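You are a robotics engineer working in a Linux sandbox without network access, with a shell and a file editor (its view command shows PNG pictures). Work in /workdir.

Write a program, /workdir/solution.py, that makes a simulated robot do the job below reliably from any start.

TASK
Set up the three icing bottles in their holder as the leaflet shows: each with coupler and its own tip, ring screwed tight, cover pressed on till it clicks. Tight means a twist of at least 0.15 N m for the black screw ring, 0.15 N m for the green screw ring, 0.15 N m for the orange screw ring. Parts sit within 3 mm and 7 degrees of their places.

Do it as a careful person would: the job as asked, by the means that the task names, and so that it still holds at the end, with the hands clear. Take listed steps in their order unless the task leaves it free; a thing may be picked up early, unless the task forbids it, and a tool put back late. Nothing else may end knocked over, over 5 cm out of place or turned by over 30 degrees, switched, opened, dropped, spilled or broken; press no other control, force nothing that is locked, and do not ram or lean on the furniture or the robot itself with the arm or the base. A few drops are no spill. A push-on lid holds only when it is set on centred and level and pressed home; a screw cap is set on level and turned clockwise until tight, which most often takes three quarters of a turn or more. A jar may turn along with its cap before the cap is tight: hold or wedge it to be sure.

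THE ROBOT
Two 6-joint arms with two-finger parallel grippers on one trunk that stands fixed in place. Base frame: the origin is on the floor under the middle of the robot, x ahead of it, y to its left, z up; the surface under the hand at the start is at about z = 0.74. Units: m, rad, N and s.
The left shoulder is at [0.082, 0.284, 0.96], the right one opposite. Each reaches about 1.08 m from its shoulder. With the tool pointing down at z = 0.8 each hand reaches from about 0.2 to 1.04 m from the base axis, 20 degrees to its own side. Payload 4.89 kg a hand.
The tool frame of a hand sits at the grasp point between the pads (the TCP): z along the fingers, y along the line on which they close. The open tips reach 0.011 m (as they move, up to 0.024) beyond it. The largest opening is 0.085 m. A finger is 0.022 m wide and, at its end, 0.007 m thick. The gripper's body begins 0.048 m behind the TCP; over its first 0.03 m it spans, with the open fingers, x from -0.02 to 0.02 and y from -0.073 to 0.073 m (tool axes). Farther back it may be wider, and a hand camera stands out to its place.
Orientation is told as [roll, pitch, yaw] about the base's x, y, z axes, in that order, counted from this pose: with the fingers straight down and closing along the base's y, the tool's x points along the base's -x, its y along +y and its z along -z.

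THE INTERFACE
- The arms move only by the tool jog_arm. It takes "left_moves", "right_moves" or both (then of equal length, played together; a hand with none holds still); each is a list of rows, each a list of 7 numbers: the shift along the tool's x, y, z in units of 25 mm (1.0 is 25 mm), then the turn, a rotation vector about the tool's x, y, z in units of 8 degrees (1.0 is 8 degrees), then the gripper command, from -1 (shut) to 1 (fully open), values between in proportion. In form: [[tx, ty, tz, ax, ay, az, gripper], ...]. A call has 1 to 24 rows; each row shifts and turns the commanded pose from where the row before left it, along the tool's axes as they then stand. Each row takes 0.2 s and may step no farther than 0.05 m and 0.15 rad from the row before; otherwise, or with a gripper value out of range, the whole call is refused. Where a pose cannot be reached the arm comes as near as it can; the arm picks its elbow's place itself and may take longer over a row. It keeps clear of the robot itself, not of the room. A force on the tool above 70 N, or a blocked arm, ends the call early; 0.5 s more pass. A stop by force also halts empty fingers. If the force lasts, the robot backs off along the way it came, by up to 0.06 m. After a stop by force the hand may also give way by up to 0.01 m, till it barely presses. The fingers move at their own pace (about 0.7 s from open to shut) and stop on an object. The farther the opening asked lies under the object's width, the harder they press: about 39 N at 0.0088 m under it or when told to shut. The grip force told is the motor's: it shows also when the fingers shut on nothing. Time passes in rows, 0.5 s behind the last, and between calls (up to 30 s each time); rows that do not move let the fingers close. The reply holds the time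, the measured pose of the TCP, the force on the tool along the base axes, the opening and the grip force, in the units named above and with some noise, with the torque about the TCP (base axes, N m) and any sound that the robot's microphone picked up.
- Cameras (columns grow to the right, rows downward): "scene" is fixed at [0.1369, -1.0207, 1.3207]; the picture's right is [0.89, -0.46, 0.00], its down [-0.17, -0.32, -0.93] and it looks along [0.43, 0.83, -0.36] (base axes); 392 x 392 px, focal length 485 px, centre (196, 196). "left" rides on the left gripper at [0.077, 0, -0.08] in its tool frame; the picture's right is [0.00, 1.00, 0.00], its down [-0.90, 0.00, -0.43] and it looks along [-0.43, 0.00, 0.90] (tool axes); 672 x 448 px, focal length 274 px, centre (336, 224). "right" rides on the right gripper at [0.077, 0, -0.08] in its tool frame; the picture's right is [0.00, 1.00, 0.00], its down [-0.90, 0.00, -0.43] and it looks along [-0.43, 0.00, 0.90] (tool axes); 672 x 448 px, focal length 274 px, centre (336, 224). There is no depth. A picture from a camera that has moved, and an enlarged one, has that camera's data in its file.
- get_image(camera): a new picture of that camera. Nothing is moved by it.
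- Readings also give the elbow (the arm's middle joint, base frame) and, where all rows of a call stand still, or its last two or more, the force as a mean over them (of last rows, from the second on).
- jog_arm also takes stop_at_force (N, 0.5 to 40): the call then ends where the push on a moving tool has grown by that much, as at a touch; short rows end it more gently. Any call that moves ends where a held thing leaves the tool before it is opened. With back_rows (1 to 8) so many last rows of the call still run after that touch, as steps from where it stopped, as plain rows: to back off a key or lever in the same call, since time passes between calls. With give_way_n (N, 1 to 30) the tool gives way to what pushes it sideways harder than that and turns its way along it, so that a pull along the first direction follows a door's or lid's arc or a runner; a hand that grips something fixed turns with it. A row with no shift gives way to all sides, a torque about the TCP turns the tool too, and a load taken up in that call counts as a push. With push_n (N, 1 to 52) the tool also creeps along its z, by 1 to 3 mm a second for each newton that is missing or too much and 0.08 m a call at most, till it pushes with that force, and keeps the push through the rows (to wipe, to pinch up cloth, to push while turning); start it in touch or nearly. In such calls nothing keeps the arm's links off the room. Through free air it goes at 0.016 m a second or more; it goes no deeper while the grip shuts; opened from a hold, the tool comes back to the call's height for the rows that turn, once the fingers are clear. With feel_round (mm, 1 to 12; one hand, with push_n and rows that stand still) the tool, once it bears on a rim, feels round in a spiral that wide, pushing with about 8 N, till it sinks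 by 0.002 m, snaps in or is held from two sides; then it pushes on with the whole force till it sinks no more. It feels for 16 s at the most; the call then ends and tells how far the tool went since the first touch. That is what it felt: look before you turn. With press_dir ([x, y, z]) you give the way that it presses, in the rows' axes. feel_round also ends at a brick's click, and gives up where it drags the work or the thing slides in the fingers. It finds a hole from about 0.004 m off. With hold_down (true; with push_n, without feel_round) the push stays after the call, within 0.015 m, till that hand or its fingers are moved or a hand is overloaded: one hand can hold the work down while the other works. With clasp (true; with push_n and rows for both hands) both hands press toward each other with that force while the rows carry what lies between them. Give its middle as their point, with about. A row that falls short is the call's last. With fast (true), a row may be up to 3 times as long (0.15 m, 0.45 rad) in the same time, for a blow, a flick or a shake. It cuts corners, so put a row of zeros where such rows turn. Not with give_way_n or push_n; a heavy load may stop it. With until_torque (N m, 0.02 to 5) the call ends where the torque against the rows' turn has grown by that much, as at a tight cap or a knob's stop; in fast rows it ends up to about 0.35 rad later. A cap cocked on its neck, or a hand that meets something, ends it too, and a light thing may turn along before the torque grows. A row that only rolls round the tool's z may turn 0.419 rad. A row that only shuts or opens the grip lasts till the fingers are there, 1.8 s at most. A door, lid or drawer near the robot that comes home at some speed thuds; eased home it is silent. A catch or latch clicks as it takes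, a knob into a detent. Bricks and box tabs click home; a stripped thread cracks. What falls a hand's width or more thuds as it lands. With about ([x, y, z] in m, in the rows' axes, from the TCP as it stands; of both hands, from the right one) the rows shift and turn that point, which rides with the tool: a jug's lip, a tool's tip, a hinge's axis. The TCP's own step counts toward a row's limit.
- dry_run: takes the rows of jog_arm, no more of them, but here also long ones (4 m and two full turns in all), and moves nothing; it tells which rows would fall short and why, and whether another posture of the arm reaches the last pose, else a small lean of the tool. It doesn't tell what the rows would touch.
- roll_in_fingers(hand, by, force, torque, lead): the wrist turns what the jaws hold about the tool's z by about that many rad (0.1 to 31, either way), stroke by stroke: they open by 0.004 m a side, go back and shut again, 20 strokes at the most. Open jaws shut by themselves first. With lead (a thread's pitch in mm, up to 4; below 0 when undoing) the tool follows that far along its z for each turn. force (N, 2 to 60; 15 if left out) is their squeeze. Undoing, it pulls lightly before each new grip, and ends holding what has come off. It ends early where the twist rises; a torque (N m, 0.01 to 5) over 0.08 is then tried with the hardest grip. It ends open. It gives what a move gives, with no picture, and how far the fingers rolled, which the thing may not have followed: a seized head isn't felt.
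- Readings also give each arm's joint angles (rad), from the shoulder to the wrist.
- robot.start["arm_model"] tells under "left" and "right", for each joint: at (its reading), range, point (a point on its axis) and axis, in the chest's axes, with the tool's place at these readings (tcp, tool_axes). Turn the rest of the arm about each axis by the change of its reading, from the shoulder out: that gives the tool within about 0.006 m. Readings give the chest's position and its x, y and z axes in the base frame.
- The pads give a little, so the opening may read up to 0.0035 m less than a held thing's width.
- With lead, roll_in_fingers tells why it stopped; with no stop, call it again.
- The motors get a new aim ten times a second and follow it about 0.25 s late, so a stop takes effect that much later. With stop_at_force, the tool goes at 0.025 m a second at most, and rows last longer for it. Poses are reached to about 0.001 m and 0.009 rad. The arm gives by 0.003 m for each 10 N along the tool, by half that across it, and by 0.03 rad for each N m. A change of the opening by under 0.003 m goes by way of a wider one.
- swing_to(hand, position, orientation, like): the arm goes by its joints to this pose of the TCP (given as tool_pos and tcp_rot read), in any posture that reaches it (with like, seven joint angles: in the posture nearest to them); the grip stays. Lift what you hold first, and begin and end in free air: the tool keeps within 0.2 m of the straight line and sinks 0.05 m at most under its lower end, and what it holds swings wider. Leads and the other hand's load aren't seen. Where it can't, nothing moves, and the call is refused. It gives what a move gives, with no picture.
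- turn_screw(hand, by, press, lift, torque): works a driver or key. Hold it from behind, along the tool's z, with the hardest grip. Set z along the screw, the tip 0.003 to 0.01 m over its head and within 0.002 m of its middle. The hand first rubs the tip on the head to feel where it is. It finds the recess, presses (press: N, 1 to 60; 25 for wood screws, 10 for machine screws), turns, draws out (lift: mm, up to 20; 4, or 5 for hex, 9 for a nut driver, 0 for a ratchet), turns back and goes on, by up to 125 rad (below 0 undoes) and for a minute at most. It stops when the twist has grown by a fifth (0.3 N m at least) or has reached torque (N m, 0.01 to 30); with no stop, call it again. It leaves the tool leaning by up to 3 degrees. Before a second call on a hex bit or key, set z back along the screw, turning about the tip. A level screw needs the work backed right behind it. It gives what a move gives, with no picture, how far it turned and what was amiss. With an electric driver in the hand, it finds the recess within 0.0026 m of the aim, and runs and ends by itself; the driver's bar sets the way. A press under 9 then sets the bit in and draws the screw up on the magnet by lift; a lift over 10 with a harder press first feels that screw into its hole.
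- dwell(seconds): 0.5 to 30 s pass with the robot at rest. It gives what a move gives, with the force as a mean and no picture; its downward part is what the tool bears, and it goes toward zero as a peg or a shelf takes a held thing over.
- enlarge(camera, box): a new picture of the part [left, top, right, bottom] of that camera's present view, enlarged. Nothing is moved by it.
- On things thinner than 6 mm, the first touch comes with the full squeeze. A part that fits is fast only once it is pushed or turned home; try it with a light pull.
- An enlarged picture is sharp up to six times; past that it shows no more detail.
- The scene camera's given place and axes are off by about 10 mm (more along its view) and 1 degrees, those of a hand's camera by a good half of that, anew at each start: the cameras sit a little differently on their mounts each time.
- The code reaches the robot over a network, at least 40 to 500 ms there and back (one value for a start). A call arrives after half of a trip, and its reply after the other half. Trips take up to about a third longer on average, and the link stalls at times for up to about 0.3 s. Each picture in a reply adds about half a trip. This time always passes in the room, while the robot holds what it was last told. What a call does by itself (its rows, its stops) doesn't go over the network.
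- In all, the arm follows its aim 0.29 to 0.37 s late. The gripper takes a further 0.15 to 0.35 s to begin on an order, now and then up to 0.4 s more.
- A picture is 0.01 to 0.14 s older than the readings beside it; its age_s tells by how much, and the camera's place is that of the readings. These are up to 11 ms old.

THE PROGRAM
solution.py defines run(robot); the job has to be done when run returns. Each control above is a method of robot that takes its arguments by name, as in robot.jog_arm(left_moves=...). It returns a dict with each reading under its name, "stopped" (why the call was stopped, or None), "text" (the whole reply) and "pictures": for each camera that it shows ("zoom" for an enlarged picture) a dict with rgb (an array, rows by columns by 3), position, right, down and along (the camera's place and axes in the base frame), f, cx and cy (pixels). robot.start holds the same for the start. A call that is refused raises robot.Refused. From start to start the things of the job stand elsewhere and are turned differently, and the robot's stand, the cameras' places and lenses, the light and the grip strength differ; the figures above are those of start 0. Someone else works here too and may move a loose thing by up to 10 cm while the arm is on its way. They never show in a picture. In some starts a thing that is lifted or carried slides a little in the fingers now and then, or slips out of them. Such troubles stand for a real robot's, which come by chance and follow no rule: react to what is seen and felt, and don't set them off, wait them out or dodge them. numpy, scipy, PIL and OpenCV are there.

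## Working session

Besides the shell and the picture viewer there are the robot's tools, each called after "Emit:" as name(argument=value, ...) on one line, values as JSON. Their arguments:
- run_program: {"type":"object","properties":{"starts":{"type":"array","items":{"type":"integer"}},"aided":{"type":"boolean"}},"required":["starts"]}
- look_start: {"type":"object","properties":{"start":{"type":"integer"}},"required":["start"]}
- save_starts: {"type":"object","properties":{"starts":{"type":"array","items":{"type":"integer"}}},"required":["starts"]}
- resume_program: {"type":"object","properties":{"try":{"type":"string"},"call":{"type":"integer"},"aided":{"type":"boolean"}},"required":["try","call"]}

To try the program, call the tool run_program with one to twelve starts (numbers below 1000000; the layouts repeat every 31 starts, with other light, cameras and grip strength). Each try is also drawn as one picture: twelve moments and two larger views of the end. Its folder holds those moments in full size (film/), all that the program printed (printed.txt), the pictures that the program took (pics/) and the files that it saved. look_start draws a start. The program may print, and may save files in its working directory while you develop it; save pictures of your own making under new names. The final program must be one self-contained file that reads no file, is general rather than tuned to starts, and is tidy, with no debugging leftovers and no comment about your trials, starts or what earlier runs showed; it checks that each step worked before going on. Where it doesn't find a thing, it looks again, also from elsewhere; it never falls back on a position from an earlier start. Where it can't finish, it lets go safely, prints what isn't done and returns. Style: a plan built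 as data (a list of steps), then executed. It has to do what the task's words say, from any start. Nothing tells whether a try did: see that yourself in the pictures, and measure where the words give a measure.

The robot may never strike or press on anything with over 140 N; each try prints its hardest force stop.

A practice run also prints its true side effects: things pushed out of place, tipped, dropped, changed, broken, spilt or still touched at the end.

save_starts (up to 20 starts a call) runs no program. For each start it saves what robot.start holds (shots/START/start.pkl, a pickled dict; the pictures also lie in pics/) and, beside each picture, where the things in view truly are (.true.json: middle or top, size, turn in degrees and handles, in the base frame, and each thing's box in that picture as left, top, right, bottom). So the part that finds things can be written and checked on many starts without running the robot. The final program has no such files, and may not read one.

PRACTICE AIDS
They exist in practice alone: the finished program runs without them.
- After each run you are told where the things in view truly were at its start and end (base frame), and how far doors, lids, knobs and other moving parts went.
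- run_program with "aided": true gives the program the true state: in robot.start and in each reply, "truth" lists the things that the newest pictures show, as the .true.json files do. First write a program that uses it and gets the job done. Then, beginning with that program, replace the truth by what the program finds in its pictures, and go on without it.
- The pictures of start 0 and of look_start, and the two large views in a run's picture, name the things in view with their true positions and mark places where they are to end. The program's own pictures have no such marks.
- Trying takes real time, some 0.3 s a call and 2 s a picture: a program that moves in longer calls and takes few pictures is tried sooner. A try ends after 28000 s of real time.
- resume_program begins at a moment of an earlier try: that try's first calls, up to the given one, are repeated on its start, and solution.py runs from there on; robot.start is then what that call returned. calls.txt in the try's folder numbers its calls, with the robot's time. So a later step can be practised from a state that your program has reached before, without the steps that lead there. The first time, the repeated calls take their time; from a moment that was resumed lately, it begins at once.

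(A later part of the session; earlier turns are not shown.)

```bash
cd /workdir && cat src/f_job.py; cat t_plan.py; cat lib.py; cat tail.py
```

```text
# ---------------------------------------------------------------- looking

def need(result, complaint):
    """Passes a result on, unless it tells of a failure."""
    if result is None or isinstance(result, (bool, np.bool_)) and not result:
        raise Trouble(complaint)
    return result


class Looker:
    """Moves the arms through free air, one at a time, and keeps the scene up to date."""
    GLANCES = ((0.52, 0.35, 0.15), (0.52, 0.05, 0.15), (0.68, 0.10, 0.10))    # x, y, pitch
    ROUND = ((0.30, 1.5, 0.1), (0.22, 1.3, 0.6), (0.22, 0, 0), (0.30, 0, 0.65),
             (0.22, -1.3, 0.6), (0.30, -1.5, 0.1))                            # distance, yaw, pitch
    OVERVIEW, CLOSE_UP = (0.29, 0, 0.28), (0.20, 0, 0.05)
    TOUCH_FORCE = 8

    def __init__(self, robot, scene):
        self.robot, self.scene = robot, scene
        self.arms = [Arm(robot, name) for name in ("left", "right")]

    def arm_near(self, point):
        return min((arm for arm in self.arms if arm.side * point[1] > -0.2),
                   key=lambda arm: length(arm.pose.p - point))

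    def travel(self, arm, goal):
        """Takes a clear way to a pose; down among the loose parts it goes gently."""
        corners = need(Room(self.scene, arm).route(goal), "the arm has no clear way")
        low = goal.p[2] < CRUISING_Z
        need(arm.move(*(corners[:-1] if low else corners)), "the arm was stopped on its way")
        if low and not arm.move(goal, stop_at_force=self.TOUCH_FORCE):
            if arm.move(corners[-2]) and not arm.load:
                self.search_near(goal.p)
            raise Trouble("the hand was stopped on its way down")

    def park(self, arm):
        if length(arm.pose.p - parking(arm.side).p) > 0.02:
            self.travel(arm, parking(arm.side))

    def go(self, arm, goal):
        self.park(next(other for other in self.arms if other is not arm))
        self.travel(arm, goal)

    def picture(self, arm, part=None):
        """A view from where the hand is, enlarged round a part if one is given."""
        if part:
            lens = self.robot.start["pictures"][arm.name]
            x, y, z = (arm.pose @ arm.mount).local(part.centre)
            half = (part.shape.radius + 0.022) * np.array([1.5, 1])
            box = ([x, y] + np.array([-half, half])) * lens["f"] / z + [lens["cx"], lens["cy"]]
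            box = np.clip(box, 0, lens["rgb"].shape[1::-1]).astype(int).ravel().tolist()
            picture = self.robot.enlarge(camera=arm.name, box=box)["pictures"]["zoom"]
        else:
            picture = self.robot.get_image(camera=arm.name)["pictures"][arm.name]
        view = View(picture, arm.pose, arm.mount, arm.opening)
        if arm.load and not (part and part.name == arm.load.name):
            arm.carried().hide_in(view)
        return view

    def visit(self, arm, stops, part=None):
        """Views from those stops (target, distance, yaw, pitch) that the empty hand can reach."""
        arm.asked_opening = FULL_OPENING
        room, views = Room(self.scene, arm), []
        for tool in filter(None, (room.viewpoint(*stop) for stop in stops)):
            self.go(arm, tool)
            views.append(self.picture(arm, part))
        return views

    def glance(self, arm):
        """Views from high above everything, taken before anything is known."""
        views = []
        for x, y, pitch in self.GLANCES:
            tool = Pose(np.array([x, arm.side * y, 1.12]), tool_axes(0, pitch))
            need(arm.move(tool), "the arm was stopped on its way")
            views.append(self.picture(arm))
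            views[-1].place(arm.mount, margin=0.008)
        need(arm.move(parking(arm.side)), "the arm was stopped on its way")
        return views

    def sweep(self, arm):
        """Views of the arm's half of the table."""
        outward = (-0.13, 0.02, 0.17)
        rows = ((0.08, outward), (0.25, outward[::-1]), (0.42, outward))
        return self.visit(arm, [(self.scene.board + [x, arm.side * y, 0], *self.OVERVIEW)
                                for y, row in rows for x in row])

    def survey(self):
        """Finds the board, the leaflet, the holder and the parts, and calibrates the cameras."""
        scene = self.scene
        for arm in self.arms:
            high = Pose(np.r_[arm.pose.p[:2], max(arm.pose.p[2], 1.0)], arm.pose.R)
            need(arm.move(high, parking(arm.side)), "the arm was stopped on its way")
        glances = [self.glance(arm) for arm in self.arms]
        views = sum(glances, [])
        scene.spot_fixtures(views, spot_holder(views))
        views = []
        for arm, own in zip(self.arms, glances):
            middle = scene.holder.p - HOLDER.HEIGHT / 2 * UP
            own += self.visit(arm, [(middle, distance, arm.side * yaw, pitch)
                                    for distance, yaw, pitch in self.ROUND]) + self.sweep(arm)
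            arm.mount, scene.holder = calibrate(own, scene.holder)
            need(agreement(HOLDER, scene.holder, own)[0] > scene.SURE, "the holder is not clear")
            views += own
        scene.spot_fixtures(views, scene.holder)
        scene.find(scene.parts, views)

    def look_around(self, spot):
        """Views of the surroundings of a spot."""
        shifts = 0.07 * np.array([[-1, 1, 0], [1, 1, 0], [0, 0, 0], [1, -1, 0], [-1, -1, 0]])
        return self.visit(self.arm_near(spot), [(np.r_[spot[:2], BOARD_Z] + shift, *self.OVERVIEW)
                                                for shift in shifts])

    def inspect(self, arm, part):
        """Measures a part from two sides; tells whether it is about where it was thought to be."""
        views = self.visit(arm, [(part.centre + [0, side * arm.side * 0.055, 0], *self.CLOSE_UP)
                                 for side in (1, -1)], part)
        return len(views) > 0 and self.scene.track(part, views)

    def search_near(self, spot):
        """Seeks the loose parts anew that were near a spot, or a bit farther and are gone."""
        scene, views = self.scene, self.look_around(spot)
        distances = {part: length((part.centre - spot)[:2]) for part in scene.loose_parts()}
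        scene.find([part for part, distance in distances.items()
                    if distance < 0.11 or distance < 0.22 and scene.is_gone(part, views)], views)

    def locate(self, part):
        """Measures a part closely; if it is gone, seeks it nearby, on the bottles, everywhere."""
        def seen_at(pose):
            part.pose = pose
            return pose is not None and self.inspect(self.arm_near(part.centre), part)

        if seen_at(part.pose):
            return
        if part.pose:
            self.search_near(part.centre)
        if any(map(seen_at, [part.pose, *self.scene.open_seats(part), None])):
            return
        views = [view for arm in self.arms for view in self.sweep(arm)]
        self.scene.find([other for other in self.scene.parts if not other.seated], views)
        need(seen_at(part.pose), f"the {part.name} is not to be seen")

    def check_holder(self, arm):
        """Measures the holder from where the hand is; if it is gone, seeks it."""
        scene = self.scene
        if scene.track_holder([self.picture(arm)], scene.holder):
            return
        room, views = Room(scene, arm), []
        for x, y in ((0.06, 0.1), (0.06, -0.1), (-0.06, -0.1), (-0.06, 0.1), (0, 0)):
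            tool = room.viewpoint(scene.holder.p + [x, y, 0], 0.38, 0, 0.28)
            self.go(arm, need(tool, "there is no view of the holder"))
            views.append(self.picture(arm))
        need(scene.track_holder(views, orient_holder(views, spot_holder(views))),
             "the holder is not to be seen")


# ---------------------------------------------------------------- handling

class Worker(Looker):
    """The steps of the job; each checks its result and raises Trouble if it did not work."""
    SEATING_FORCE, SNAP_FORCE = 4, 12
    PROBES = 1.1 * MM * np.array([[0, 0], [1, 0], [-1, 0], [0, 1], [0, -1], [0, 0]])
    TORQUE, LEAD = 0.23, 2.5

    def lower(self, arm, *poses, tolerance=MM):
        """Comes to the last pose gently and precisely; tells whether nothing was in the way."""
        if not arm.move(*poses, stop_at_force=self.TOUCH_FORCE):
            return False
        arm.settle(poses[-1], tolerance)
        return True

    def take_hold(self, grasp):
        """Comes down from above a grasp and closes; backs off if the thing is not felt there."""
        arm = grasp.arm
        if self.lower(arm, grasp.above(HOVER), grasp.tool):
            arm.grip(grasp.width - grasp.squeeze)
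            if arm.holds(grasp.width):
                return True
            arm.grip(grasp.opening)
        arm.move(grasp.above(HOVER))
        return False

    def release(self, arm):
        """Opens the fingers and rises clear of what they held."""
        if arm.load:
            arm.load.pose, arm.load = arm.carried().pose, None
        arm.grip(arm.opening + RELEASE_PLAY)
        arm.move(arm.pose.shifted(HOVER * UP), step=0.02)

    def check_hold(self, arm):
        """Measures how the load sits in the fingers."""
        part, tool = arm.carried(), arm.pose
        need(arm.holds(held_width(part, arm.hold)), f"the {part.name} has slipped")
        pose = self.scene.track_held(part, self.picture(arm, part), tool)
        arm.hold = tool.inverse() @ need(pose, f"the {part.name} has slipped")

    def pick(self, part):
        """Takes a part up; gives the grasp, or None if the fingers have no room."""
        scene = self.scene
        self.locate(part)
        grasp = plan_grasp(scene, self.arms, part)
        if not grasp:
            return None
        part.grasps.append(grasp)
        arm = grasp.arm
        arm.asked_opening = grasp.opening
        self.go(arm, grasp.above(HOVER))
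        need(scene.still_there(part, self.picture(arm, part)), f"the {part.name} has moved")
        if not self.take_hold(grasp):
            self.search_near(part.centre)
            raise Trouble(f"the fingers missed the {part.name}")
        arm.load, arm.hold, part.pose = part, centred(part, arm.pose.inverse() @ part.pose), None
        need(arm.move(grasp.above(HOVER), step=0.02), f"the {part.name} did not come up")
        return grasp

    def put_down(self, arm):
        """Puts the load on a free spot, upright if it can be, or else back where it was."""
        taken, takers = arm.load.grasps[-1], self.serving(arm.load.slot) or self.arms
        grasp = replace(taken, tool=plan_set_down(self.scene, arm, takers) or taken.tool)
        self.go(arm, grasp.above(HOVER))
        arm.move(grasp.tool, stop_at_force=self.SEATING_FORCE)
        self.release(arm)

    def is_home(self, part):
        """Whether a part went all the way down or, if it is a cover, has clicked."""
        return self.robot.clicked() if part.kind.name == "cover" else part.pressed

    def work_in(self, arm, part, tool):
        """Presses a held part home, trying a little to each side if it catches."""
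        for probe in self.PROBES:
            need(arm.holds(part.kind.width), f"the {part.name} has slipped")
            aim = tool.shifted([*probe, part.kind.entry + 3 * MM])
            if self.lower(arm, aim, tolerance=0.3 * MM):
                arm.press(self.SEATING_FORCE)
                part.pressed = arm.pose.p[2] - tool.p[2] < part.kind.short
                if part.pressed and not self.is_home(part):
                    arm.press(self.SNAP_FORCE)
            if self.is_home(part):
                return True
        return False

    def insert(self, arm):
        """Lowers the load into its place; tells whether it went down all the way."""
        scene, part, kind = self.scene, arm.load, arm.load.kind
        tool = need(plan_seating(scene, arm, part, arm.hold), "the hand has no room at the holder")
        self.go(arm, tool.shifted((kind.entry + HOVER) * UP))
        self.check_holder(arm)
        if length((scene.seat(part).p - arm.carried().pose.p)[:2]) > 0.015:
            return False
        if guide := scene.guide(part):
            need(scene.track(guide, [self.picture(arm, guide)]), f"the {guide.name} is not clear")
        self.check_hold(arm)
        tool = spun_like(part.shape, scene.seat(part), arm.carried().pose) @ arm.hold.inverse()
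        return arm.move(tool.shifted((kind.entry + 0.04) * UP)) and self.work_in(arm, part, tool)

    def bring(self, part):
        """Carries a part to its place or, if it cannot go there yet, to a better spot."""
        hemmed_in = f"the fingers have no room at the {part.name}"
        grasp = self.pick(part) or self.pick(need(self.scene.neighbour(part), hemmed_in))
        arm = need(grasp, hemmed_in).arm
        for _ in range(2 if grasp.direct and arm.load is part else 0):
            if self.insert(arm):
                break
        if self.scene.near_place(arm.carried()):
            self.release(arm)
        else:
            self.put_down(arm)

    def reach_over(self, part, askew=0 * UP):
        """Holds the open fingers over a part's place; gives the grasp that would hold it there."""
        scene, kind, before = self.scene, part.kind, self.scene.seat(part)
        arm = need(min(self.serving(part.slot), key=lambda arm: length(arm.pose.p - before.p),
                       default=None), "the holder is out of reach")
        hold = waist_grip(kind, kind.waists[0], kind.bite).inverse()
        tool = need(plan_seating(scene, arm, part, hold, askew), "the hand has no room")
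        arm.asked_opening = kind.width + RELEASE_PLAY
        self.go(arm, tool.shifted((kind.entry + HOVER) * UP))
        self.check_holder(arm)
        need(length(scene.seat(part).p - before.p) < 1.5 * MM, "the holder has moved")
        return Grasp(arm, tool, kind.width, arm.asked_opening)

    def reseat(self, part):
        """Closes on a part that sits askew in its place, which centres it, and sets it in anew."""
        off = part.centre - self.scene.seat(part).world(part.shape.middle)
        grasp = self.reach_over(part, unit(off * [1, 1, 0]))
        for rise in (max(off[2], 2 * MM), 0):
            if self.take_hold(replace(grasp, tool=grasp.tool.shifted(rise * UP))):
                self.work_in(grasp.arm, part, grasp.tool.shifted(max(rise - off[2], 0) * UP))
                self.release(grasp.arm)
                return

    def fit(self, part):
        """Looks and acts in turn until a part is seen in its place."""
        for _ in range(6):
            self.fetch_holder()
            self.locate(part)
            if self.is_home(part) and self.scene.confirm(part):
                self.robot.sounds = ""
                return
            part.pressed = False
            if self.scene.near_place(part):
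                self.reseat(part)
            else:
                self.bring(part)
            if self.is_home(part):
                part.pose = spun_like(part.shape, self.scene.seat(part), part.pose)
        raise Trouble(f"the {part.name} is not in its place yet")
< truncated lines 309-328 >
...release(arm)
        self.go(arm, grasp.above(0.1).shifted(shift))
        self.check_holder(arm)

    def tighten(self, ring):
        """Screws a ring down until the wrist feels the torque; the pocket holds the bottle."""
        grasp = self.reach_over(ring)
        arm = grasp.arm
        tool = Pose(np.r_[ring.pose.p[:2], grasp.tool.p[2] - THREAD_TRAVEL / 2], grasp.tool.R)
        need(self.lower(arm, tool.shifted(HOVER * UP)), "the hand has no room")
        tight = any(self.lower(arm, tool) and arm.roll(8, self.TORQUE, self.LEAD) for _ in range(5))
        arm.grip(grasp.opening)
        arm.move(arm.pose.shifted(HOVER * UP))
        need(tight, f"the {ring.name} does not get tight")
        ring.pose = self.scene.seat(ring, THREAD_TRAVEL)
        need(self.inspect(arm, ring) and self.scene.confirm(ring, THREAD_TRAVEL),
             f"the {ring.name} has not gone down its thread")

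    def let_go(self):
        """Leaves no load in a hand: puts it down, or notes that it has fallen."""
        for arm in self.arms:
            if arm.load and arm.read("gripper_force") > 3:
                self.put_down(arm)
            elif part := arm.load:
                self.release(arm)
                part.pose = self.scene.landing(part)

    def clear_hands(self):
        self.let_go()
        for arm in self.arms:
            self.park(arm)


# ---------------------------------------------------------------- the plan

@dataclass(frozen=True)
class Step:
    words: str
    action: callable
    parts: tuple = ()
    attempts: int = 6


def make_plan(scene):
    """The leaflet's steps in their order."""
    plan = [Step("find the holder and the parts", Worker.survey, attempts=3)]
    for kind, slot in itertools.product(KINDS, SLOTS):
        part = scene.part(kind, slot)
        plan.append(Step(f"fit the {part.name}", Worker.fit, (part,)))
        if kind == "ring":
            plan.append(Step(f"screw the {part.name} tight", Worker.tighten, (part,)))
    return plan


LAST_STEP = Step("take the hands away", Worker.clear_hands, attempts=3)


def execute(worker, step):
    """Tries a step until it works; tells whether it did."""
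    for _ in range(step.attempts):
        try:
            worker.let_go()
            step.action(worker, *step.parts)
            return True
        except (Trouble, worker.robot.Refused) as trouble:
            print(f"{step.words}: {trouble}")
    return False


def run(robot):
    worker = Worker(Listener(robot), Scene(all_parts()))
    undone = list(itertools.dropwhile(lambda step: execute(worker, step), make_plan(worker.scene)))
    if not execute(worker, LAST_STEP):
        undone.append(LAST_STEP)
    for step in undone:
        print(f"Not done: {step.words}")
    if not undone:
        print("All three bottles are set up.")
from lib import *
for s in map(int,sys.argv[1:]):
    sc=true_scene(s); r=Fake(s); arms=[Arm(r,n) for n in ('left','right')]
    sv=lambda:[''.join(a.name[0] for a in arms if serves(a,sc.pocket(k))) for k in (-1,0,1)]
    print('==',s,sv())
    if not all(sv()):
        g=plan_holder_grasp(sc,arms); a,tool,sh=g.arm,g.tool,plan_holder_shift(sc,arms); sc.holder=sc.holder.shifted(sh); print('  pull',a.name,tool.axis,sh*1e3,sv())
    for kind in KINDS:
        for slot in (-1,0,1):
            p=sc.part(kind,slot)
            for k in range(4):
                t0=time.time(); g=plan_grasp(sc,arms,p)
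                if not g: print('  NO GRASP',p.name); break
                a=g.arm; gap=Room(sc,a,p).gap(g.tool,g.opening); tilt=p.pose.tilt
                a.pose=parking(a.side); a.asked_opening=g.opening; r1=Room(sc,a).route(g.above(.06)); a.pose=g.above(.06)
                hold=g.tool.inverse()@p.pose; a.load,a.hold,p.pose=p,hold,None
                tool=plan_seating(sc,a,p,hold) if g.direct else plan_set_down(sc,a,[b for b in arms if serves(b,sc.pocket(slot))])
                if not tool: print('  NO PLACE',p.name,g.direct); a.load=None; break
                r2=Room(sc,a).route(tool.shifted(.05*UP)); p.pose=tool@hold; a.load=None
                if not g.direct or gap<.004 or not(r1 and r2) or tilt>.1: print(f'  {p.name[:14]:14} {a.name[0]} tilt {np.degrees(tilt):.0f} hold {np.degrees(hold_pitch(hold)):.0f} lean {180-np.degrees(g.tool.tilt):.0f} gap {gap*1e3:.1f} open {g.opening*1e3:.0f}',hold.world(UP*p.kind.waists[0])*1e3,'direct' if g.direct else f'-> tilt {np.degrees(p.pose.tilt):.0f} drop {(p.pose.world(p.shape.points)[:,2].min()-.752)*1e3:.1f}',r1 and len(r1),r2 and len(r2),f'{time.time()-t0:.0f}s')
                if g.direct: break
                if p.pose.tilt<.5: p.pose=level_pose(*p.pose.p[:2],.752,p.pose.yaw)
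            p.pose=sc.seat(p); p.seated=True
import os,glob,time,pickle,sys
os.environ['OMP_NUM_THREADS']='1';os.environ['OPENBLAS_NUM_THREADS']='1'
for _f in sorted(glob.glob('/workdir/src/*.py')): exec(compile(open(_f).read(),_f,'exec'))
cv2.setNumThreads(1)
from ds import load,S
from tr import truth
from mont import mont
np.set_printoptions(precision=2,suppress=True,linewidth=200)
def mk(p,mount=None): return View(p,Pose(*p['tool']),mount or CAMERA_MOUNT,p['w'])
def mounts(s): return {h:Pose(*v) for h,v in pickle.load(open('mounts.pkl','rb'))[s].items()}
def draw(view,items,centre=None,size=None,out=360):
    im=view.rgb[...,::-1].copy(); im[view.explained]=im[view.explained]//2+np.uint8([60,0,60])
    if centre is None: k=1;o=np.zeros(2)
    else:
        h=size*view.scale(centre); k=out/(2*h); o=view.project(centre)-h
        im=cv2.warpAffine(im,np.array([[k,0,-k*o[0]],[0,k,-k*o[1]]]),(out,out),flags=cv2.INTER_CUBIC)
    for sh,pose in items:
        for u in (view.edges_of(sh,pose)[1]-o)*k:
            x,y=int(round(u[0])),int(round(u[1]))
            if 0<=x<im.shape[1] and 0<=y<im.shape[0]: im[y,x]=(255,255,0) ; 
            if centre is not None and out>=300: cv2.circle(im,(x,y),1,(255,255,0),-1)
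    return im
def shape_of(n):
    for k,v in (('bottle',BOTTLE),('coupler',COUPLER),('silver',ROUND_TIP),('gold',GRASS_TIP),('pink',STAR_TIP),('ring',RING),('cover',COVER)):
        if k in n: return v
def closeups(s):
    P=load(s); M=mounts(s); G={}
    for p in P:
        if p['kind']=='close': G.setdefault(tuple(p['t']['centre']),[p['t']]).append(mk(p,M[p['hand']]))
    return [(g[0],g[1:]) for g in G.values()]
def true_pose(t):
    sh=shape_of(t['name']); return Pose(np.array(t['centre'])-sh.middle,rot_z(np.radians(t['yaw'])))
BO={0:(.725,.065),1:(.63,-.095),2:(.78,.065),3:(.58,.005),8:(.68,.11),12:(.645,.06),14:(.73,-.035),16:(.635,.11),17:(.72,.07),22:(.635,.11),24:(.78,.06),30:(.785,0)}
def wide(s,kinds=('first','cal','survey')):
    M=mounts(s); return [mk(p,M[p['hand']]) for p in load(s) if p['kind'] in kinds]
def log(*a):
    if os.environ.get('V'): print('     ',*a)
def paint_of(n): return 'plain' if 'coupler' in n or 'silver' in n else n.split()[0]
def scene_of(s,V=None):
    sc=Scene(all_parts()); f=f'/tmp/scene{s}.pkl'; sc.holder=mounts(s)['holder']
    if not os.path.exists(f):
        V=V or wide(s); b=spot_board(V); l=spot_leaflet(V,b); pickle.dump((b,l.p,l.R),open(f,'wb')); print(s,'board',b*1e3,'leaflet',(l.p-b)*1e3,np.degrees(np.arctan2(l.R[1,0],l.R[0,0])))
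    b,p,R=pickle.load(open(f,'rb')); sc.board=b; sc.leaflet=Pose(p,R); return sc
class Fake:
    def __init__(s,k): s.start=pickle.load(open(f'shots/{k}/start.pkl','rb'))
def true_scene(s):
    sc=scene_of(s); F=pickle.load(open('odd.pkl','rb')); T=truth(s)[1:]
    for p in sc.parts:
        t=next(t for t in T if shape_of(t['name']) is p.shape and paint_of(t['name'])==p.paint); T.remove(t)
        if t['tilt']: p.pose=Pose(*F[s,tuple(t['centre'])])
        else: q=true_pose(t); p.pose=Pose(np.r_[q.p[:2],.752 if q.p[2]>.746 else .74],q.R)
    return sc
def unpickle(f):
    out=[]
    with open(f,'rb') as h:
        while True:
            try: out.append(pickle.load(h))
            except EOFError: return out
_p=lambda t:t and Pose(*t)
class Run:
    def __init__(s,name):
        s.d='runs/'+name; s.k=int(name.split('start')[1]); s.M={m['pic']:m for m in unpickle(s.d+'/meta.pkl')}
        s.F=sorted(f for f in glob.glob(s.d+'/pics/*.png') if not os.path.basename(f).startswith('000'))
    def worker(s,n):
        st=s.M[n]['state']; sc=Scene(all_parts()); w=Worker(Fake(s.k%31),sc)
        sc.board,sc.leaflet,sc.holder=st['board'],_p(st['leaflet']),_p(st['holder'])
        for p,(q,se) in zip(sc.parts,st['parts']): p.pose,p.seated=_p(q),se
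        for a,(m,l,h,aim,o) in zip(w.arms,st['arms']):
            a.mount,a.hold,a.pose,a.asked_opening=_p(m),_p(h),_p(aim),o; a.load=l and next(p for p in sc.parts if p.name==l)
        w.arm=w.arms[s.M[n]['hand']=='right']; w.part=next((p for p in sc.parts if p.name==s.M[n]['part']),None)
        return w
    def view(s,n):
        m=s.M[n]; mount=_p(s.M[max(s.M)]['state']['arms'][m['hand']=='right'][0])
        return View(dict(rgb=cv2.imread(s.F[n-1])[...,::-1].copy(),f=m['f'],cx=m['c'][0],cy=m['c'][1]),_p(m['tool']),mount,m['w'])
def opened(name):
    R=Run(name); R.F=sorted(R.F,key=lambda f:int(os.path.basename(f).split('_')[0])); return R


# ======== development tail
import sys, time, pickle, traceback
_run = run
def _f(a, k=1e3, n=1): return str(np.round(np.asarray(a, float) * k, n).tolist()).replace(', ', ' ')
def _P(p): return 'None' if p is None else f'{_f(p.p)} t{np.degrees(p.tilt):.1f}'
def _t(p): return p and (p.p, p.R)
class Spy:
    def __init__(s, r): s.r, s.start, s.Refused, s.n, s.pic, s.t, s.truth, s.t0 = r, r.start, r.Refused, 0, 0, 0, [], time.time()
    def __getattr__(s, name):
        def call(**k):
            s.n += 1
            rep = getattr(s.r, name)(**k); s.t = rep.get('time_s', s.t)
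            if rep.get('pictures'): s.pic += 1; s.truth = rep.get('truth', [])
            h = k.get('hand') or ('left' if 'left_moves' in k else 'right')
            opt = {a: b for a, b in k.items() if a in ('stop_at_force', 'push_n', 'feel_round', 'by')}
            if name in ('jog_arm', 'swing_to', 'roll_in_fingers'):
                line = f"{name} {h[0]} {opt} {_f(rep[h+'_tool_pos'])} F{_f(rep[h+'_force'],1)} M{_f(rep[h+'_moment'],1,2)} w{rep[h+'_opening']*1e3:.1f} g{rep[h+'_gripper_force']:.0f} {rep.get('fingers rolled','')} {rep.get('heard') or ''} {rep['stopped'] or ''}"
                if name == 'swing_to': line += ' err' + _f(np.array(rep[h+'_tool_pos']) - k['position'])
                L('!' if rep['stopped'] or rep.get('heard') else '-' if 'push_n' in k or 'by' in k else '.', line)
            elif rep.get('heard'): L('!', name, rep['heard'])
            return rep
        return call
def L(tag, *a): print(tag, f'c{SPY.n} p{SPY.pic} {SPY.t:.0f}s', *a)
def tru(c):
    T = sorted(SPY.truth, key=lambda t: length(t['centre'] - c))[:1]
    return ''.join(f" TRUE {t['name'][:12]} {_f(t['centre']-c)} t{t['tilt']}" for t in T)
def wrapm(owner, name, after, before=None):
    g = globals(); f = getattr(owner, name) if owner else g[name]
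    def w(*a, **k):
        b = before and before(*a, **k); r = f(*a, **k); after(r, b, *a, **k); return r
    setattr(owner, name, w) if owner else g.__setitem__(name, w)
Q = []; META = []
def _q():
    s = ' '.join(f'{q:.2f}' for q in Q[:2]) + (f' max{max(Q[2:]):.2f}' if Q[2:] else ''); Q.clear(); return s
def state(w):
    sc = w.scene
    return dict(board=sc.board, leaflet=_t(sc.leaflet), holder=_t(sc.holder), parts=[(_t(p.pose), p.seated) for p in sc.parts],
                arms=[(_t(a.mount), a.load and a.load.name, _t(a.hold), _t(a.pose), a.asked_opening) for a in w.arms])
def _pic(v, b, w, arm, part=None):
    with open('meta.pkl', 'ab') as f: pickle.dump(dict(pic=SPY.pic, call=SPY.n, hand=arm.name, tool=_t(v.tool), w=v.opening, f=v.f, c=v.centre + .5, part=part and part.name, state=state(w), truth=SPY.truth), f)
wrapm(Looker, 'picture', _pic)
wrapm(Scene, 'judge', lambda r, b, *a: Q.append(r.quality))
wrapm(Worker, 'reseat', lambda *a: 0, lambda w, p: print('reseat', p.name))
_pre = lambda s, p, *a: (Q.clear(), p.pose)[1]
wrapm(Scene, 'track', lambda r, b, s, p, v: L('t', 'track', p.name[:13], r, len(v), _q(), _P(p.pose), 'd' + _f(p.pose.p - b.p), ('seat' + _f(p.pose.p - s.seat(p).p)) if p.seated else '', tru(p.centre)), _pre)
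wrapm(Scene, 'still_there', lambda r, b, s, p, v: L('t', 'still', r, _q(), tru(p.centre)), _pre)
wrapm(Scene, 'track_held', lambda r, b, s, p, v, t: L('t', 'held', p.name[:13], _q(), r and f'd{_f((r.world(p.shape.middle) - p.centre) @ t.R, n=2)} ax{_f(r.axis @ t.R, 57.3)}', tru(r.world(p.shape.middle) if r else p.centre)), _pre)
AG = [0]
wrapm(None, 'agreement', lambda r, b, *a: AG.__setitem__(0, r))
wrapm(Scene, 'track_holder', lambda r, b, s, *a: L('t', 'holder', r, _f(AG[0], 1, 2), _f(s.holder.p - b.p, n=2), f'{np.degrees(wrap(s.holder.yaw - b.yaw)):.2f}'), lambda s, *a: s.holder)
wrapm(Scene, 'find', lambda r, b, s, ps, v: L('t', 'find', len(v), f'{time.process_time()-b:.0f}cpu', [(p.name[:13], _P(p.pose)) for p in ps if len(ps) < 6 or not p.pose or p.pose.tilt > .1]), lambda *a: time.process_time())
wrapm(None, 'calibrate', lambda r, b, v, h: L('t', 'cal', len(v), _f(r[0].p), _f(r[1].p), f'{np.degrees(r[1].yaw):.2f}', _f(agreement(HOLDER, r[1], v), 1, 2)))
wrapm(None, 'plan_grasp', lambda g, b, s, a, p: L('g', 'grasp', p.name[:13], g and f'{g.arm.name} direct={g.direct} lean{180-np.degrees(g.tool.tilt):.0f} hold{np.degrees(hold_pitch(g.tool.inverse() @ p.pose)):.0f} open{g.opening*1e3:.0f} {_f(g.tool.p)}'))
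def _step(w, st):
    L('#', st.words, f'real {time.time()-SPY.t0:.0f} cpu {time.process_time():.0f}')
    with open('steps.pkl', 'ab') as f: pickle.dump(dict(call=SPY.n, words=st.words, state=state(w)), f)
wrapm(None, 'execute', lambda *a: 0, _step)
def run(robot):
    global SPY
    out = sys.stdout; sys.stdout = open('o.txt', 'w', buffering=1); SPY = Spy(robot)
    try: _run(SPY)
    except Exception: traceback.print_exc(file=sys.stdout)
    L('#', 'end', f'real {time.time()-SPY.t0:.0f}'); sys.stdout = out
def restore(robot, run, call, file='steps'):
    _p = lambda t: t and Pose(*t)
    with open(f'/workdir/runs/{run}/{file}.pkl', 'rb') as f:
        while (e := pickle.load(f))['call'] != call: pass
    st = e['state']; sc = Scene(all_parts())
    robot.start = dict(pickle.load(open(f"/workdir/shots/{int(run.split('start')[1]) % 31}/start.pkl", 'rb')), **{k: v for k, v in robot.start.items() if k != 'pictures'})
    w = Worker(Listener(robot), sc); sc.board, sc.leaflet, sc.holder = st['board'], _p(st['leaflet']), _p(st['holder'])
    for p, (q, se) in zip(sc.parts, st['parts']): p.pose, p.seated, p.pressed = _p(q), se, se
    for a, (m, l, h, aim, o) in zip(w.arms, st['arms']):
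        a.mount, a.hold, a.asked_opening = _p(m), _p(h), o; a.load = l and next(p for p in sc.parts if p.name == l)
    return w
def go_on(w, first, last=None):
    plan = make_plan(w.scene); i = [s.words for s in plan].index(first); j = [s.words for s in plan].index(last or first)
    for s in plan[i:j + 1]: print('RESULT', s.words, execute(w, s))
```

```bash
cd /workdir && cat src/a_core.py src/b_shapes.py
```

```text
"""Sets up three icing bottles in their holder: bottle, coupler, tip, screw ring, cover."""
import itertools
from dataclasses import dataclass, field, replace
from functools import cache, cached_property, lru_cache, partial, reduce

import cv2
import numpy as np
from scipy import ndimage
from scipy.spatial.transform import Rotation

# ---------------------------------------------------------------- geometry

MM = 0.001
UP = np.array([0.0, 0.0, 1.0])
TABLE_Z = 0.740
BOARD_Z = TABLE_Z + 0.012


class Trouble(Exception):
    """An attempt did not work; the step may be tried again."""


def rot(vector):
    return cv2.Rodrigues(np.asarray(vector, float))[0]


def rot_y(angle):
    return rot([0, angle, 0])


def rot_z(angle):
    return rot([0, 0, angle])


def turn_of(matrix):
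    return Rotation.from_matrix(matrix).as_rotvec()


def length(vectors):
    return np.sqrt(np.einsum("...i,...i", vectors, vectors))


def unit(vectors):
    return vectors / (length(vectors)[..., None] + 1e-12)


def wrap(angle, period=2 * np.pi):
    return (angle + period / 2) % period - period / 2


def leaning(axis):
    """The shortest turn that takes the vertical to an axis, as a rotation vector."""
    return unit(np.array([-axis[1], axis[0] + 1e-9, 0])) * np.arccos(np.clip(axis[2], -1, 1))


def lattice(*axes):
    return np.stack(np.meshgrid(*axes, indexing="ij"), -1)


@dataclass(frozen=True, eq=False)
class Pose:
    p: np.ndarray
    R: np.ndarray

    def __matmul__(self, other):
        return Pose(self.p + self.R @ other.p, self.R @ other.R)

    def inverse(self):
        return Pose(-self.p @ self.R, self.R.T)

    def world(self, points):
        return np.asarray(points) @ self.R.T + self.p

    def local(self, points):
        return (points - self.p) @ self.R

    def shifted(self, shift):
        return Pose(self.p + shift, self.R)

    @property
    def axis(self):
        return self.R[:, 2]

    @property
    def tilt(self):
        return np.arccos(np.clip(self.R[2, 2], -1, 1))

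    @property
    def yaw(self):
        level = rot(-leaning(self.axis)) @ self.R
        return np.arctan2(level[1, 0], level[0, 0])


def level_pose(x, y, z, yaw=0.0):
    return Pose(np.array([x, y, z], float), rot_z(yaw))


def box_distance(points, low, high):
    """Signed distance from points to an axis-aligned box."""
    over = np.maximum(np.subtract(low, points), np.subtract(points, high))
    return length(np.maximum(over, 0)) + np.minimum(reduce(np.maximum, over.T).T, 0)


def box_corners(low, high):
    return np.array(list(itertools.product(*zip(low, high))))


# ---------------------------------------------------------------- the arms

DOWN = np.diag([-1.0, 1.0, -1.0])
FULL_OPENING = 0.085
CAMERA_MOUNT = Pose(np.array([0.0765, 0.0, -0.080]), rot_y(-0.4436) @ rot_z(np.pi / 2))


def tool_axes(yaw, pitch=0.0):
    """Fingers down, turned by yaw; a positive pitch raises the camera's side."""
    return rot_z(yaw) @ rot_y(pitch) @ DOWN


def tip_reach(opening):
    """How far the finger tips stand beyond the TCP; they swing on parallel links."""
    return np.sqrt(0.0575 ** 2 - (opening / 2 - 0.0057) ** 2) - 0.033


def gripper_boxes(opening):
    """Pads, finger backs, knuckles, links and palm as (low, high) corners in the tool frame."""
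    y, z = opening / 2, tip_reach(opening)
    half = [(0.011, y, y + 0.0075, z - 0.0375, z),
            (0.009, y + 0.007, y + 0.0145, z - 0.045, z - 0.006),
            (0.014, y + 0.001, y + 0.022, z - 0.055, z - 0.036),
            (0.020, y, y + 0.034, z - 0.075, z - 0.043),
            (0.020, 0.0, min(y + 0.055, 0.075), -0.105, z - 0.080),
            (0.038, 0.0, 0.020, -0.105, -0.060)]
    return [((-x, min(s * a, s * b), back), (x, max(s * a, s * b), front))
            for x, a, b, back, front in half for s in (1, -1)]


@cache
def hand_boxes(opening):
    """The gripper, the wrist and the camera with its bracket."""
    return np.array(gripper_boxes(opening) + [((-0.040, -0.040, -0.320), (0.040, 0.040, -0.100)),
                                              ((-0.057, -0.023, -0.126), (0.101, 0.023, -0.082))])


@cache
def hand_corners(opening):
    return np.vstack([box_corners(low, high) for low, high in hand_boxes(opening)])


class Listener:
    """The robot, with a record of the sounds that its replies tell of."""

    def __init__(self, robot):
        self.robot, self.start, self.Refused = robot, robot.start, robot.Refused
        self.sounds = ""

    def __getattr__(self, control):
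        def call(**arguments):
            reply = getattr(self.robot, control)(**arguments)
            self.sounds += str(reply.get("heard") or "")
            return reply
        return call

    def clicked(self):
        """Whether a cover was heard to snap on, and has not popped off since."""
        return self.sounds.rfind("snap") > self.sounds.rfind("pop")


class Arm:
    """One arm: kinematics, latest readings, and the part it holds and how."""

    def __init__(self, robot, name):
        self.robot, self.name = robot, name
        self.side = 1 if name == "left" else -1
        self.note(robot.start)
        self.asked_opening = FULL_OPENING
        self.mount = CAMERA_MOUNT
        self.load = self.hold = None
        model = robot.start["arm_model"][name]
        joints = np.array(model["point"] + [model["tcp"]])
        across = np.array(model["axis"][1])
        links = np.diff(joints, axis=0)
        flat = length(links - np.outer(links @ across, across))
        self.base = joints[0] + robot.start["chest position"]
        self.offset = (joints[5] - joints[0]) @ across
        self.upper, self.fore = flat[2:4]
        self.wrist = abs(links[5] @ model["axis"][5])
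        self.hand = abs((links[5] + links[6]) @ model["axis"][6])
        self.limits = np.array(model["range"])

    def read(self, what):
        return np.array(self.reply[f"{self.name}_{what}"])

    def note(self, reply):
        self.reply = reply
        turn = Rotation.from_euler("xyz", self.read("tcp_rot")).as_matrix()
        self.pose = Pose(self.read("tool_pos"), turn @ DOWN)
        self.opening = float(self.read("opening"))

    def posture(self, pose):
        """Joint angles and the line elbow - forearm's end - wrist for a tool pose, or None."""
        wrist = pose.p - self.hand * pose.axis
        x, y, z = wrist - self.base
        if np.hypot(x, y) < abs(self.offset) + 0.06:
            return None
        heading = np.arctan2(y, x) - np.arcsin(self.offset / np.hypot(x, y))
        plane = rot_z(heading)
        m = plane.T @ pose.R @ DOWN
        pitch = np.arctan2(m[0, 2], m[2, 2])
        roll = -np.arcsin(np.clip(m[1, 2], -1, 1))
        out = plane[:2, 0] @ [x, y] - self.wrist * np.cos(pitch)
        rise = z + self.wrist * np.sin(pitch)
        cosine = ((out ** 2 + rise ** 2 - self.upper ** 2 - self.fore ** 2)
                  / (2 * self.upper * self.fore))
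        if not np.cos(self.limits[3, 1] - 0.2) < cosine < 0.965 or abs(roll) > 1.25 or out < 0.1:
            return None
        bend = np.arccos(cosine)
        lift = np.arctan2(out, rise) - np.arctan2(self.fore * np.sin(bend),
                                                  self.upper + self.fore * cosine)
        angles = np.array([-self.side * heading, lift, 0, bend, lift + bend - pitch,
                           np.pi / 2 + self.side * roll, self.side * np.arctan2(m[1, 0], m[1, 1])])
        if np.any(angles < 0.97 * self.limits[:, 0]) or np.any(angles > 0.97 * self.limits[:, 1]):
            return None
        line = [[self.upper * np.sin(lift), 0, self.upper * np.cos(lift)],
                [out, 0, rise], [out, self.offset, rise]]
        return angles, np.vstack([self.base + line @ plane.T, wrist])

    def lean_and_spin(self, pose):
        """The tool's lean, and its yaw counted so that the last joint stays in its range."""
        upright = Pose(pose.p, pose.R @ DOWN)
        posture = self.posture(pose)
        angles = posture[0] if posture else self.read("joint angles")
        near = self.side * (angles[6] - angles[0])
        return leaning(upright.axis), near + wrap(upright.yaw - near)

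    def line(self, start, end, step=0.045):
        """Poses, one for each row, along the straight way between two poses."""
        (lean0, spin0), (lean1, spin1) = self.lean_and_spin(start), self.lean_and_spin(end)
        turn = np.hypot(length(lean1 - lean0), spin1 - spin0) + length(np.cross(lean0, lean1)) / 2
        count = int(max(length(end.p - start.p) / step, turn / 0.135)) + 1
        return [Pose(start.p + t * (end.p - start.p),
                     rot(lean0 + t * (lean1 - lean0)) @ tool_axes(spin0 + t * (spin1 - spin0)))
                for t in np.arange(1, count + 1) / count]

    def rows(self, start, poses):
        steps = [a.inverse() @ b for a, b in zip([start] + poses, poses)]
        grip = np.clip(2 * self.asked_opening / FULL_OPENING - 1, -1, 1)
        return [np.r_[s.p / 0.025, np.degrees(turn_of(s.R)) / 8, grip].round(6).tolist()
                for s in steps]

    def follow(self, poses, **options):
        """Runs through poses; tells whether it came to the last one without a stop."""
        for first in range(0, len(poses), 24):
            batch = poses[first:first + 24]
            rows = self.rows(poses[first - 1] if first else self.pose, batch)
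            self.note(self.robot.jog_arm(**{f"{self.name}_moves": rows}, **options))
            miss = self.pose.inverse() @ batch[-1]
            if self.reply["stopped"] or length(miss.p) > 0.02 or length(turn_of(miss.R)) > 0.07:
                return False
        return True

    def move(self, *poses, step=0.045, **options):
        """Goes straight from pose to pose, with a pause at each so as not to cut the corner."""
        legs = zip((self.pose,) + poses, poses)
        return self.follow([pose for a, b in legs for pose in self.line(a, b, step) + [b]],
                           **options)

    def swing(self, pose):
        self.note(self.robot.swing_to(
            hand=self.name, position=pose.p.tolist(), like=self.read("joint angles").tolist(),
            orientation=Rotation.from_matrix(pose.R @ DOWN).as_euler("xyz").tolist()))

    def settle(self, pose, tolerance):
        """Comes to a nearby pose precisely; as tiny moves are ignored, it corrects from above."""
        aim = pose
        self.swing(aim)
        for _ in range(6):
            miss = (pose.p - self.pose.p) * [1, 1, 0]
            if self.reply["stopped"] or length(miss) < tolerance:
                return
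            aim = aim.shifted(0.7 * miss)
            self.swing(aim.shifted(3 * MM * UP))
            self.swing(aim)

    def press(self, force):
        """Creeps straight down until the hand pushes with a force."""
        for _ in range(4):
            self.follow([self.pose] * 12, push_n=force, press_dir=(-UP @ self.pose.R).tolist())
            if self.reply["stopped"] or self.read("force")[2] > 0.6 * force:
                return

    def grip(self, opening):
        self.asked_opening = round(float(np.clip(opening, 0, FULL_OPENING)), 4)
        self.follow([self.pose])

    def roll(self, angle, torque, lead):
        """Turns what is between the fingers clockwise; tells whether the torque was reached."""
        self.note(self.robot.roll_in_fingers(hand=self.name, by=angle, force=20, torque=torque,
                                             lead=lead))
        return "rose to the torque" in (self.reply["stopped"] or "")

    def holds(self, width):
        """Whether the pads are on a thing of some width, or on a rim that stands out from it."""
        return self.asked_opening + 3.5 * MM < self.opening < width + 4.2 * MM

    def carried(self):
        """The load with the pose that it has now."""
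        return replace(self.load, pose=self.pose @ self.hold)


# ---------------------------------------------------------------- shapes of the things

def spread(weights, count):
    """Evenly spaced samples over weighted items: item indices, fractions, weight per sample."""
    total = np.cumsum(weights)
    marks = (np.arange(count) + 0.5) * total[-1] / count
    index = np.searchsorted(total, marks)
    return index, (total[index] - marks) / weights[index], total[-1] / count


class Shape:
    """A turned part, given by its cut (radius, height in mm); flats make it a rounded square."""
    SIDES = 48
    CELL = 0.2 * MM
    RAY = np.geomspace(1.2 * MM, 90 * MM, 36)[:, None, None]
    bright_inside = False

    def __init__(self, cut, rests, flats=((0, 0),)):
        self.cut = np.array(cut, float) * MM
        self.flats = np.array(flats, float) * MM
        self.rests = np.radians(rests)
        self.square = bool(self.flats.any())
        self.height = self.cut[:, 1].max()
        self.middle = UP * self.height / 2
        angles = (np.arange(self.SIDES) + 0.5) * 2 * np.pi / self.SIDES
        ways = np.c_[np.cos(angles), np.sin(angles), 0 * angles]
        self.mesh = np.array([r * ways + self.flat(z) * np.sign(r * ways) + z * UP
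                              for r, z in self.cut])
        self.points = self.mesh.reshape(-1, 3)
        self.radius = length(self.points - self.middle).max()
        self.around = np.roll(self.mesh, -1, 1) - self.mesh
        self.along = np.roll(self.mesh, -1, 0) - self.mesh
        self.areas = np.cross((self.around + np.roll(self.around, -1, 0)) / 2, self.along)
        self.creases = (unit(self.areas) * np.roll(unit(self.areas), 1, 0)).sum(-1) < 0.6
        self.skin = np.vstack([self.points[::3], self.scatter(length(self.areas), 600)])
        self.bounds = self.points.min(0), self.points.max(0)
        solid = np.zeros((600, 200), np.uint8)
        cv2.fillPoly(solid, [np.round(self.cut / self.CELL + [0, 5]).astype(np.int32)], 1)
        self.solid = cv2.erode(solid, np.ones((3, 3), np.uint8)).astype(bool)

    def flat(self, z):
        return np.interp(z, self.flats[:, 1], self.flats[:, 0])

    def visible(self, points, eye):
        ray = points + self.RAY * unit(eye - points)
        radius = length(np.maximum(abs(ray[..., :2]) - self.flat(ray[..., 2:]), 0))
        rows = np.clip(ray[..., 2] / self.CELL + 5.5, 0, 599).astype(int)
        return ~self.solid[rows, np.minimum(radius / self.CELL + 0.5, 199).astype(int)].any(0)

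    def outline(self, eye, count):
        """Points and tangents of the edges seen from eye, and the length each stands for."""
        sight = unit(eye - self.mesh)
        front = (self.areas * sight).sum(-1) > 0
        below = np.roll(front, 1, 0)
        sides, rims = front != np.roll(front, 1, 1), (front != below) | (self.creases & front)
        starts = np.vstack([self.mesh[sides], self.mesh[rims]])
        steps = np.vstack([self.along[sides], self.around[rims]])
        way = unit(eye - self.middle)
        index, part, share = spread(length(steps - np.outer(steps @ way, way)), count)
        points = starts[index] + part[:, None] * steps[index]
        seen = self.visible(points, eye)
        return points[seen], unit(steps[index][seen]), share

    def scatter(self, weights, count):
        index, part, _ = spread(weights.ravel(), count)
        other = (np.arange(count) * 0.618) % 1
        return (self.points[index] + part[:, None] * self.around.reshape(-1, 3)[index]
                + other[:, None] * self.along.reshape(-1, 3)[index])

    def surface(self, eye):
        """Points of the surface seen from eye."""
        points = self.scatter(np.maximum((self.areas * unit(eye - self.mesh)).sum(-1), 0), 120)
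        return points[self.visible(points, eye)]


class HolderTop:
    """The white top of the holder with its three pockets and colour dots."""
    HALF = np.array([0.132, 0.045])
    HEIGHT, DEPTH = 0.0318, 0.0238
    PITCH, POCKET, BRIDGE = 0.084, 0.023, 0.038
    DOT_Y, DOT = -0.034, 0.007
    middle = np.zeros(3)
    bright_inside = True

    def __init__(self):
        edges = []
        for x in (-self.PITCH, 0, self.PITCH):
            for k in range(4):
                out, side, _ = rot_z(k * np.pi / 2).T
                edges += [([x, 0, 0] + self.POCKET * (out + t * side), out)
                          for t in np.linspace(-0.8, 0.8, 9)]
            for k in range(12):
                out = rot_z(k * np.pi / 6)[:, 0]
                edges.append(([x, self.DOT_Y, 0] + self.DOT * out, out))
        for s in (-1, 1):
            edges += [([*self.HALF * (t, s), 0], [0, -s, 0]) for t in np.linspace(-0.9, 0.9, 20)]
            edges += [([*self.HALF * (s, t), 0], [-s, 0, 0]) for t in np.linspace(-0.7, 0.7, 8)]
        self.points, to_white = np.array(edges, float).transpose(1, 0, 2)
        self.tangents = np.cross(to_white, UP)

    def outline(self, eye, count):
        return self.points, self.tangents, 5 * MM

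    def borders(self, points):
        """How far points lie on the white side of the rim, the three pockets and the three dots."""
        flat, places = points[..., :2], (-self.PITCH, 0, self.PITCH)
        return np.array([-box_distance(flat, -self.HALF, self.HALF)]
                        + [box_distance(flat - [x, 0], -self.POCKET, self.POCKET) for x in places]
                        + [length(flat - [x, self.DOT_Y]) - self.DOT for x in places])


def tip_shape(top, height, bore, rest):
    cut = [(7.3, 0), (10.75, 0), (10.75, 1), (9.1, 1), (9.1, 9.7), (top, height),
           (bore, height), (bore, height - 3), (7, 10)]
    return Shape(cut, (0, rest, 180))


HOLDER = HolderTop()
BOTTLE = Shape([(0, 0), (5.3, 0), (7.3, 2.9), (7.3, 66), (5.2, 70.2), (14, 76.5), (13.2, 80),
                (13.2, 83.5), (14, 85), (14, 92), (10.5, 92), (10.5, 78.5), (0, 78.5)],
               (0, 90, 180), flats=((14.5, 70.2), (0, 76.5)))
COUPLER = Shape([(5, 0), (8.6, 0), (10, 1.8), (10, 8), (13.4, 8), (13.4, 10.6), (6.5, 10.6),
                 (6.5, 18.4), (4.7, 23), (3.3, 23)], (0, 62, 125, 180))
RING = Shape([(14.5, 0), (18.3, 0), (18.3, 14.2), (17.5, 16), (12.5, 16), (12.5, 21), (11.6, 22),
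              (9.8, 22), (9.8, 13.5), (14.5, 13.5)], (0, 90, 180))
COVER = Shape([(12.8, 0), (15.1, 0), (14.7, 15.2), (9.4, 33.2), (7.5, 34.9), (0, 36), (0, 33.5),
               (7, 32), (12.6, 15)], (0, 92, 107.5, 180))
ROUND_TIP = tip_shape(1.3, 34, 0.7, 108)
GRASS_TIP = tip_shape(6.4, 26, 0.7, 99)
STAR_TIP = tip_shape(5.1, 34, 2.2, 100)


@dataclass(frozen=True)
class Kind:
    """How a kind of part is held and where it belongs; heights are from the part's foot."""
    name: str
    width: float    # between the pads
    waists: tuple   # heights at which the pads may hold it, the best first
    bite: float     # how far the finger tips reach past the waist
    seat: float     # of its foot above the pocket's floor, when set in place
    entry: float    # how far above its seat it may first touch
    short: float    # how far above its seat the hand may come to a stop with it
    guide: str      # the kind of part that it has to be centred on


KINDS = {kind.name: kind for kind in (
    Kind("bottle", 0.0440, (0.056, 0.042, 0.028), 0.012, 0.0, 0.024, 0.005, None),
    Kind("coupler", 0.0265, (0.0093,), 0.0035, 0.084, 0.008, 0.004, "bottle"),
    Kind("tip", 0.0175, (0.0055,), 0.003, 0.0946, 0.0125, 0.003, "coupler"),
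    Kind("ring", 0.0362, (0.008,), 0.005, 0.0895, 0.015, 0.0025, "bottle"),
    Kind("cover", 0.0300, (0.008, 0.013), 0.005, 0.098, 0.007, 0.003, "ring"))}
THREAD_TRAVEL = 0.0075
```

```bash
cd /workdir && sed -n 305,335p src/f_job.py; ls runs/ | tail -15; grep -n "serves" src/*.py
```

```text
                self.bring(part)
            if self.is_home(part):
                part.pose = spun_like(part.shape, self.scene.seat(part), part.pose)
        raise Trouble(f"the {part.name} is not in its place yet")

    def serving(self, slot):
        return [arm for arm in self.arms if serves(arm, self.scene.pocket(slot))]

    def fetch_holder(self):
        """Draws the holder nearer if a pocket is beyond the arms' reach."""
        scene = self.scene
        if all(map(self.serving, SLOTS)):
            return
        shift = need(plan_holder_shift(scene, self.arms), "the holder has no room to come nearer")
        grasp = need(plan_holder_grasp(scene, self.arms), "the holder is out of reach")
        arm, before = grasp.arm, scene.holder
        arm.asked_opening = grasp.opening
        self.go(arm, Room(scene, arm).within_reach(grasp.above(0.1)))
        self.check_holder(arm)
        need(length(scene.holder.p - before.p) < 2 * MM, "the holder has moved")
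        need(self.take_hold(grasp), "the fingers missed the holder")
        arm.move(grasp.tool.shifted(shift), stop_at_force=20)
        scene.move_holder(scene.holder.shifted((arm.pose.p - grasp.tool.p) * [1, 1, 0]))
        self.release(arm)
        self.go(arm, grasp.above(0.1).shifted(shift))
        self.check_holder(arm)

    def tighten(self, ring):
        """Screws a ring down until the wrist feels the torque; the pocket holds the bottle."""
        grasp = self.reach_over(ring)
        arm = grasp.arm
035_start39
035_start4
035_start40
036_start116
037_start26
038_start120
038_start121
038_start122
038_start123
038_start124
038_start125
038_start126
038_start127
038_start128
038_start129
src/e_plan.py:127:def serves(arm, pocket):
src/e_plan.py:245:    serving = [arm for arm in arms if serves(arm, scene.pocket(part.slot))]
src/e_plan.py:302:        if space < 0.012 or not any(serves(taker, Pose(spot, DOWN)) for taker in takers):
src/e_plan.py:324:        served = all(any(serves(arm, scene.pocket(slot).shifted(0.75 * shift)) for arm in arms)
src/f_job.py:311:        return [arm for arm in self.arms if serves(arm, self.scene.pocket(slot))]
```

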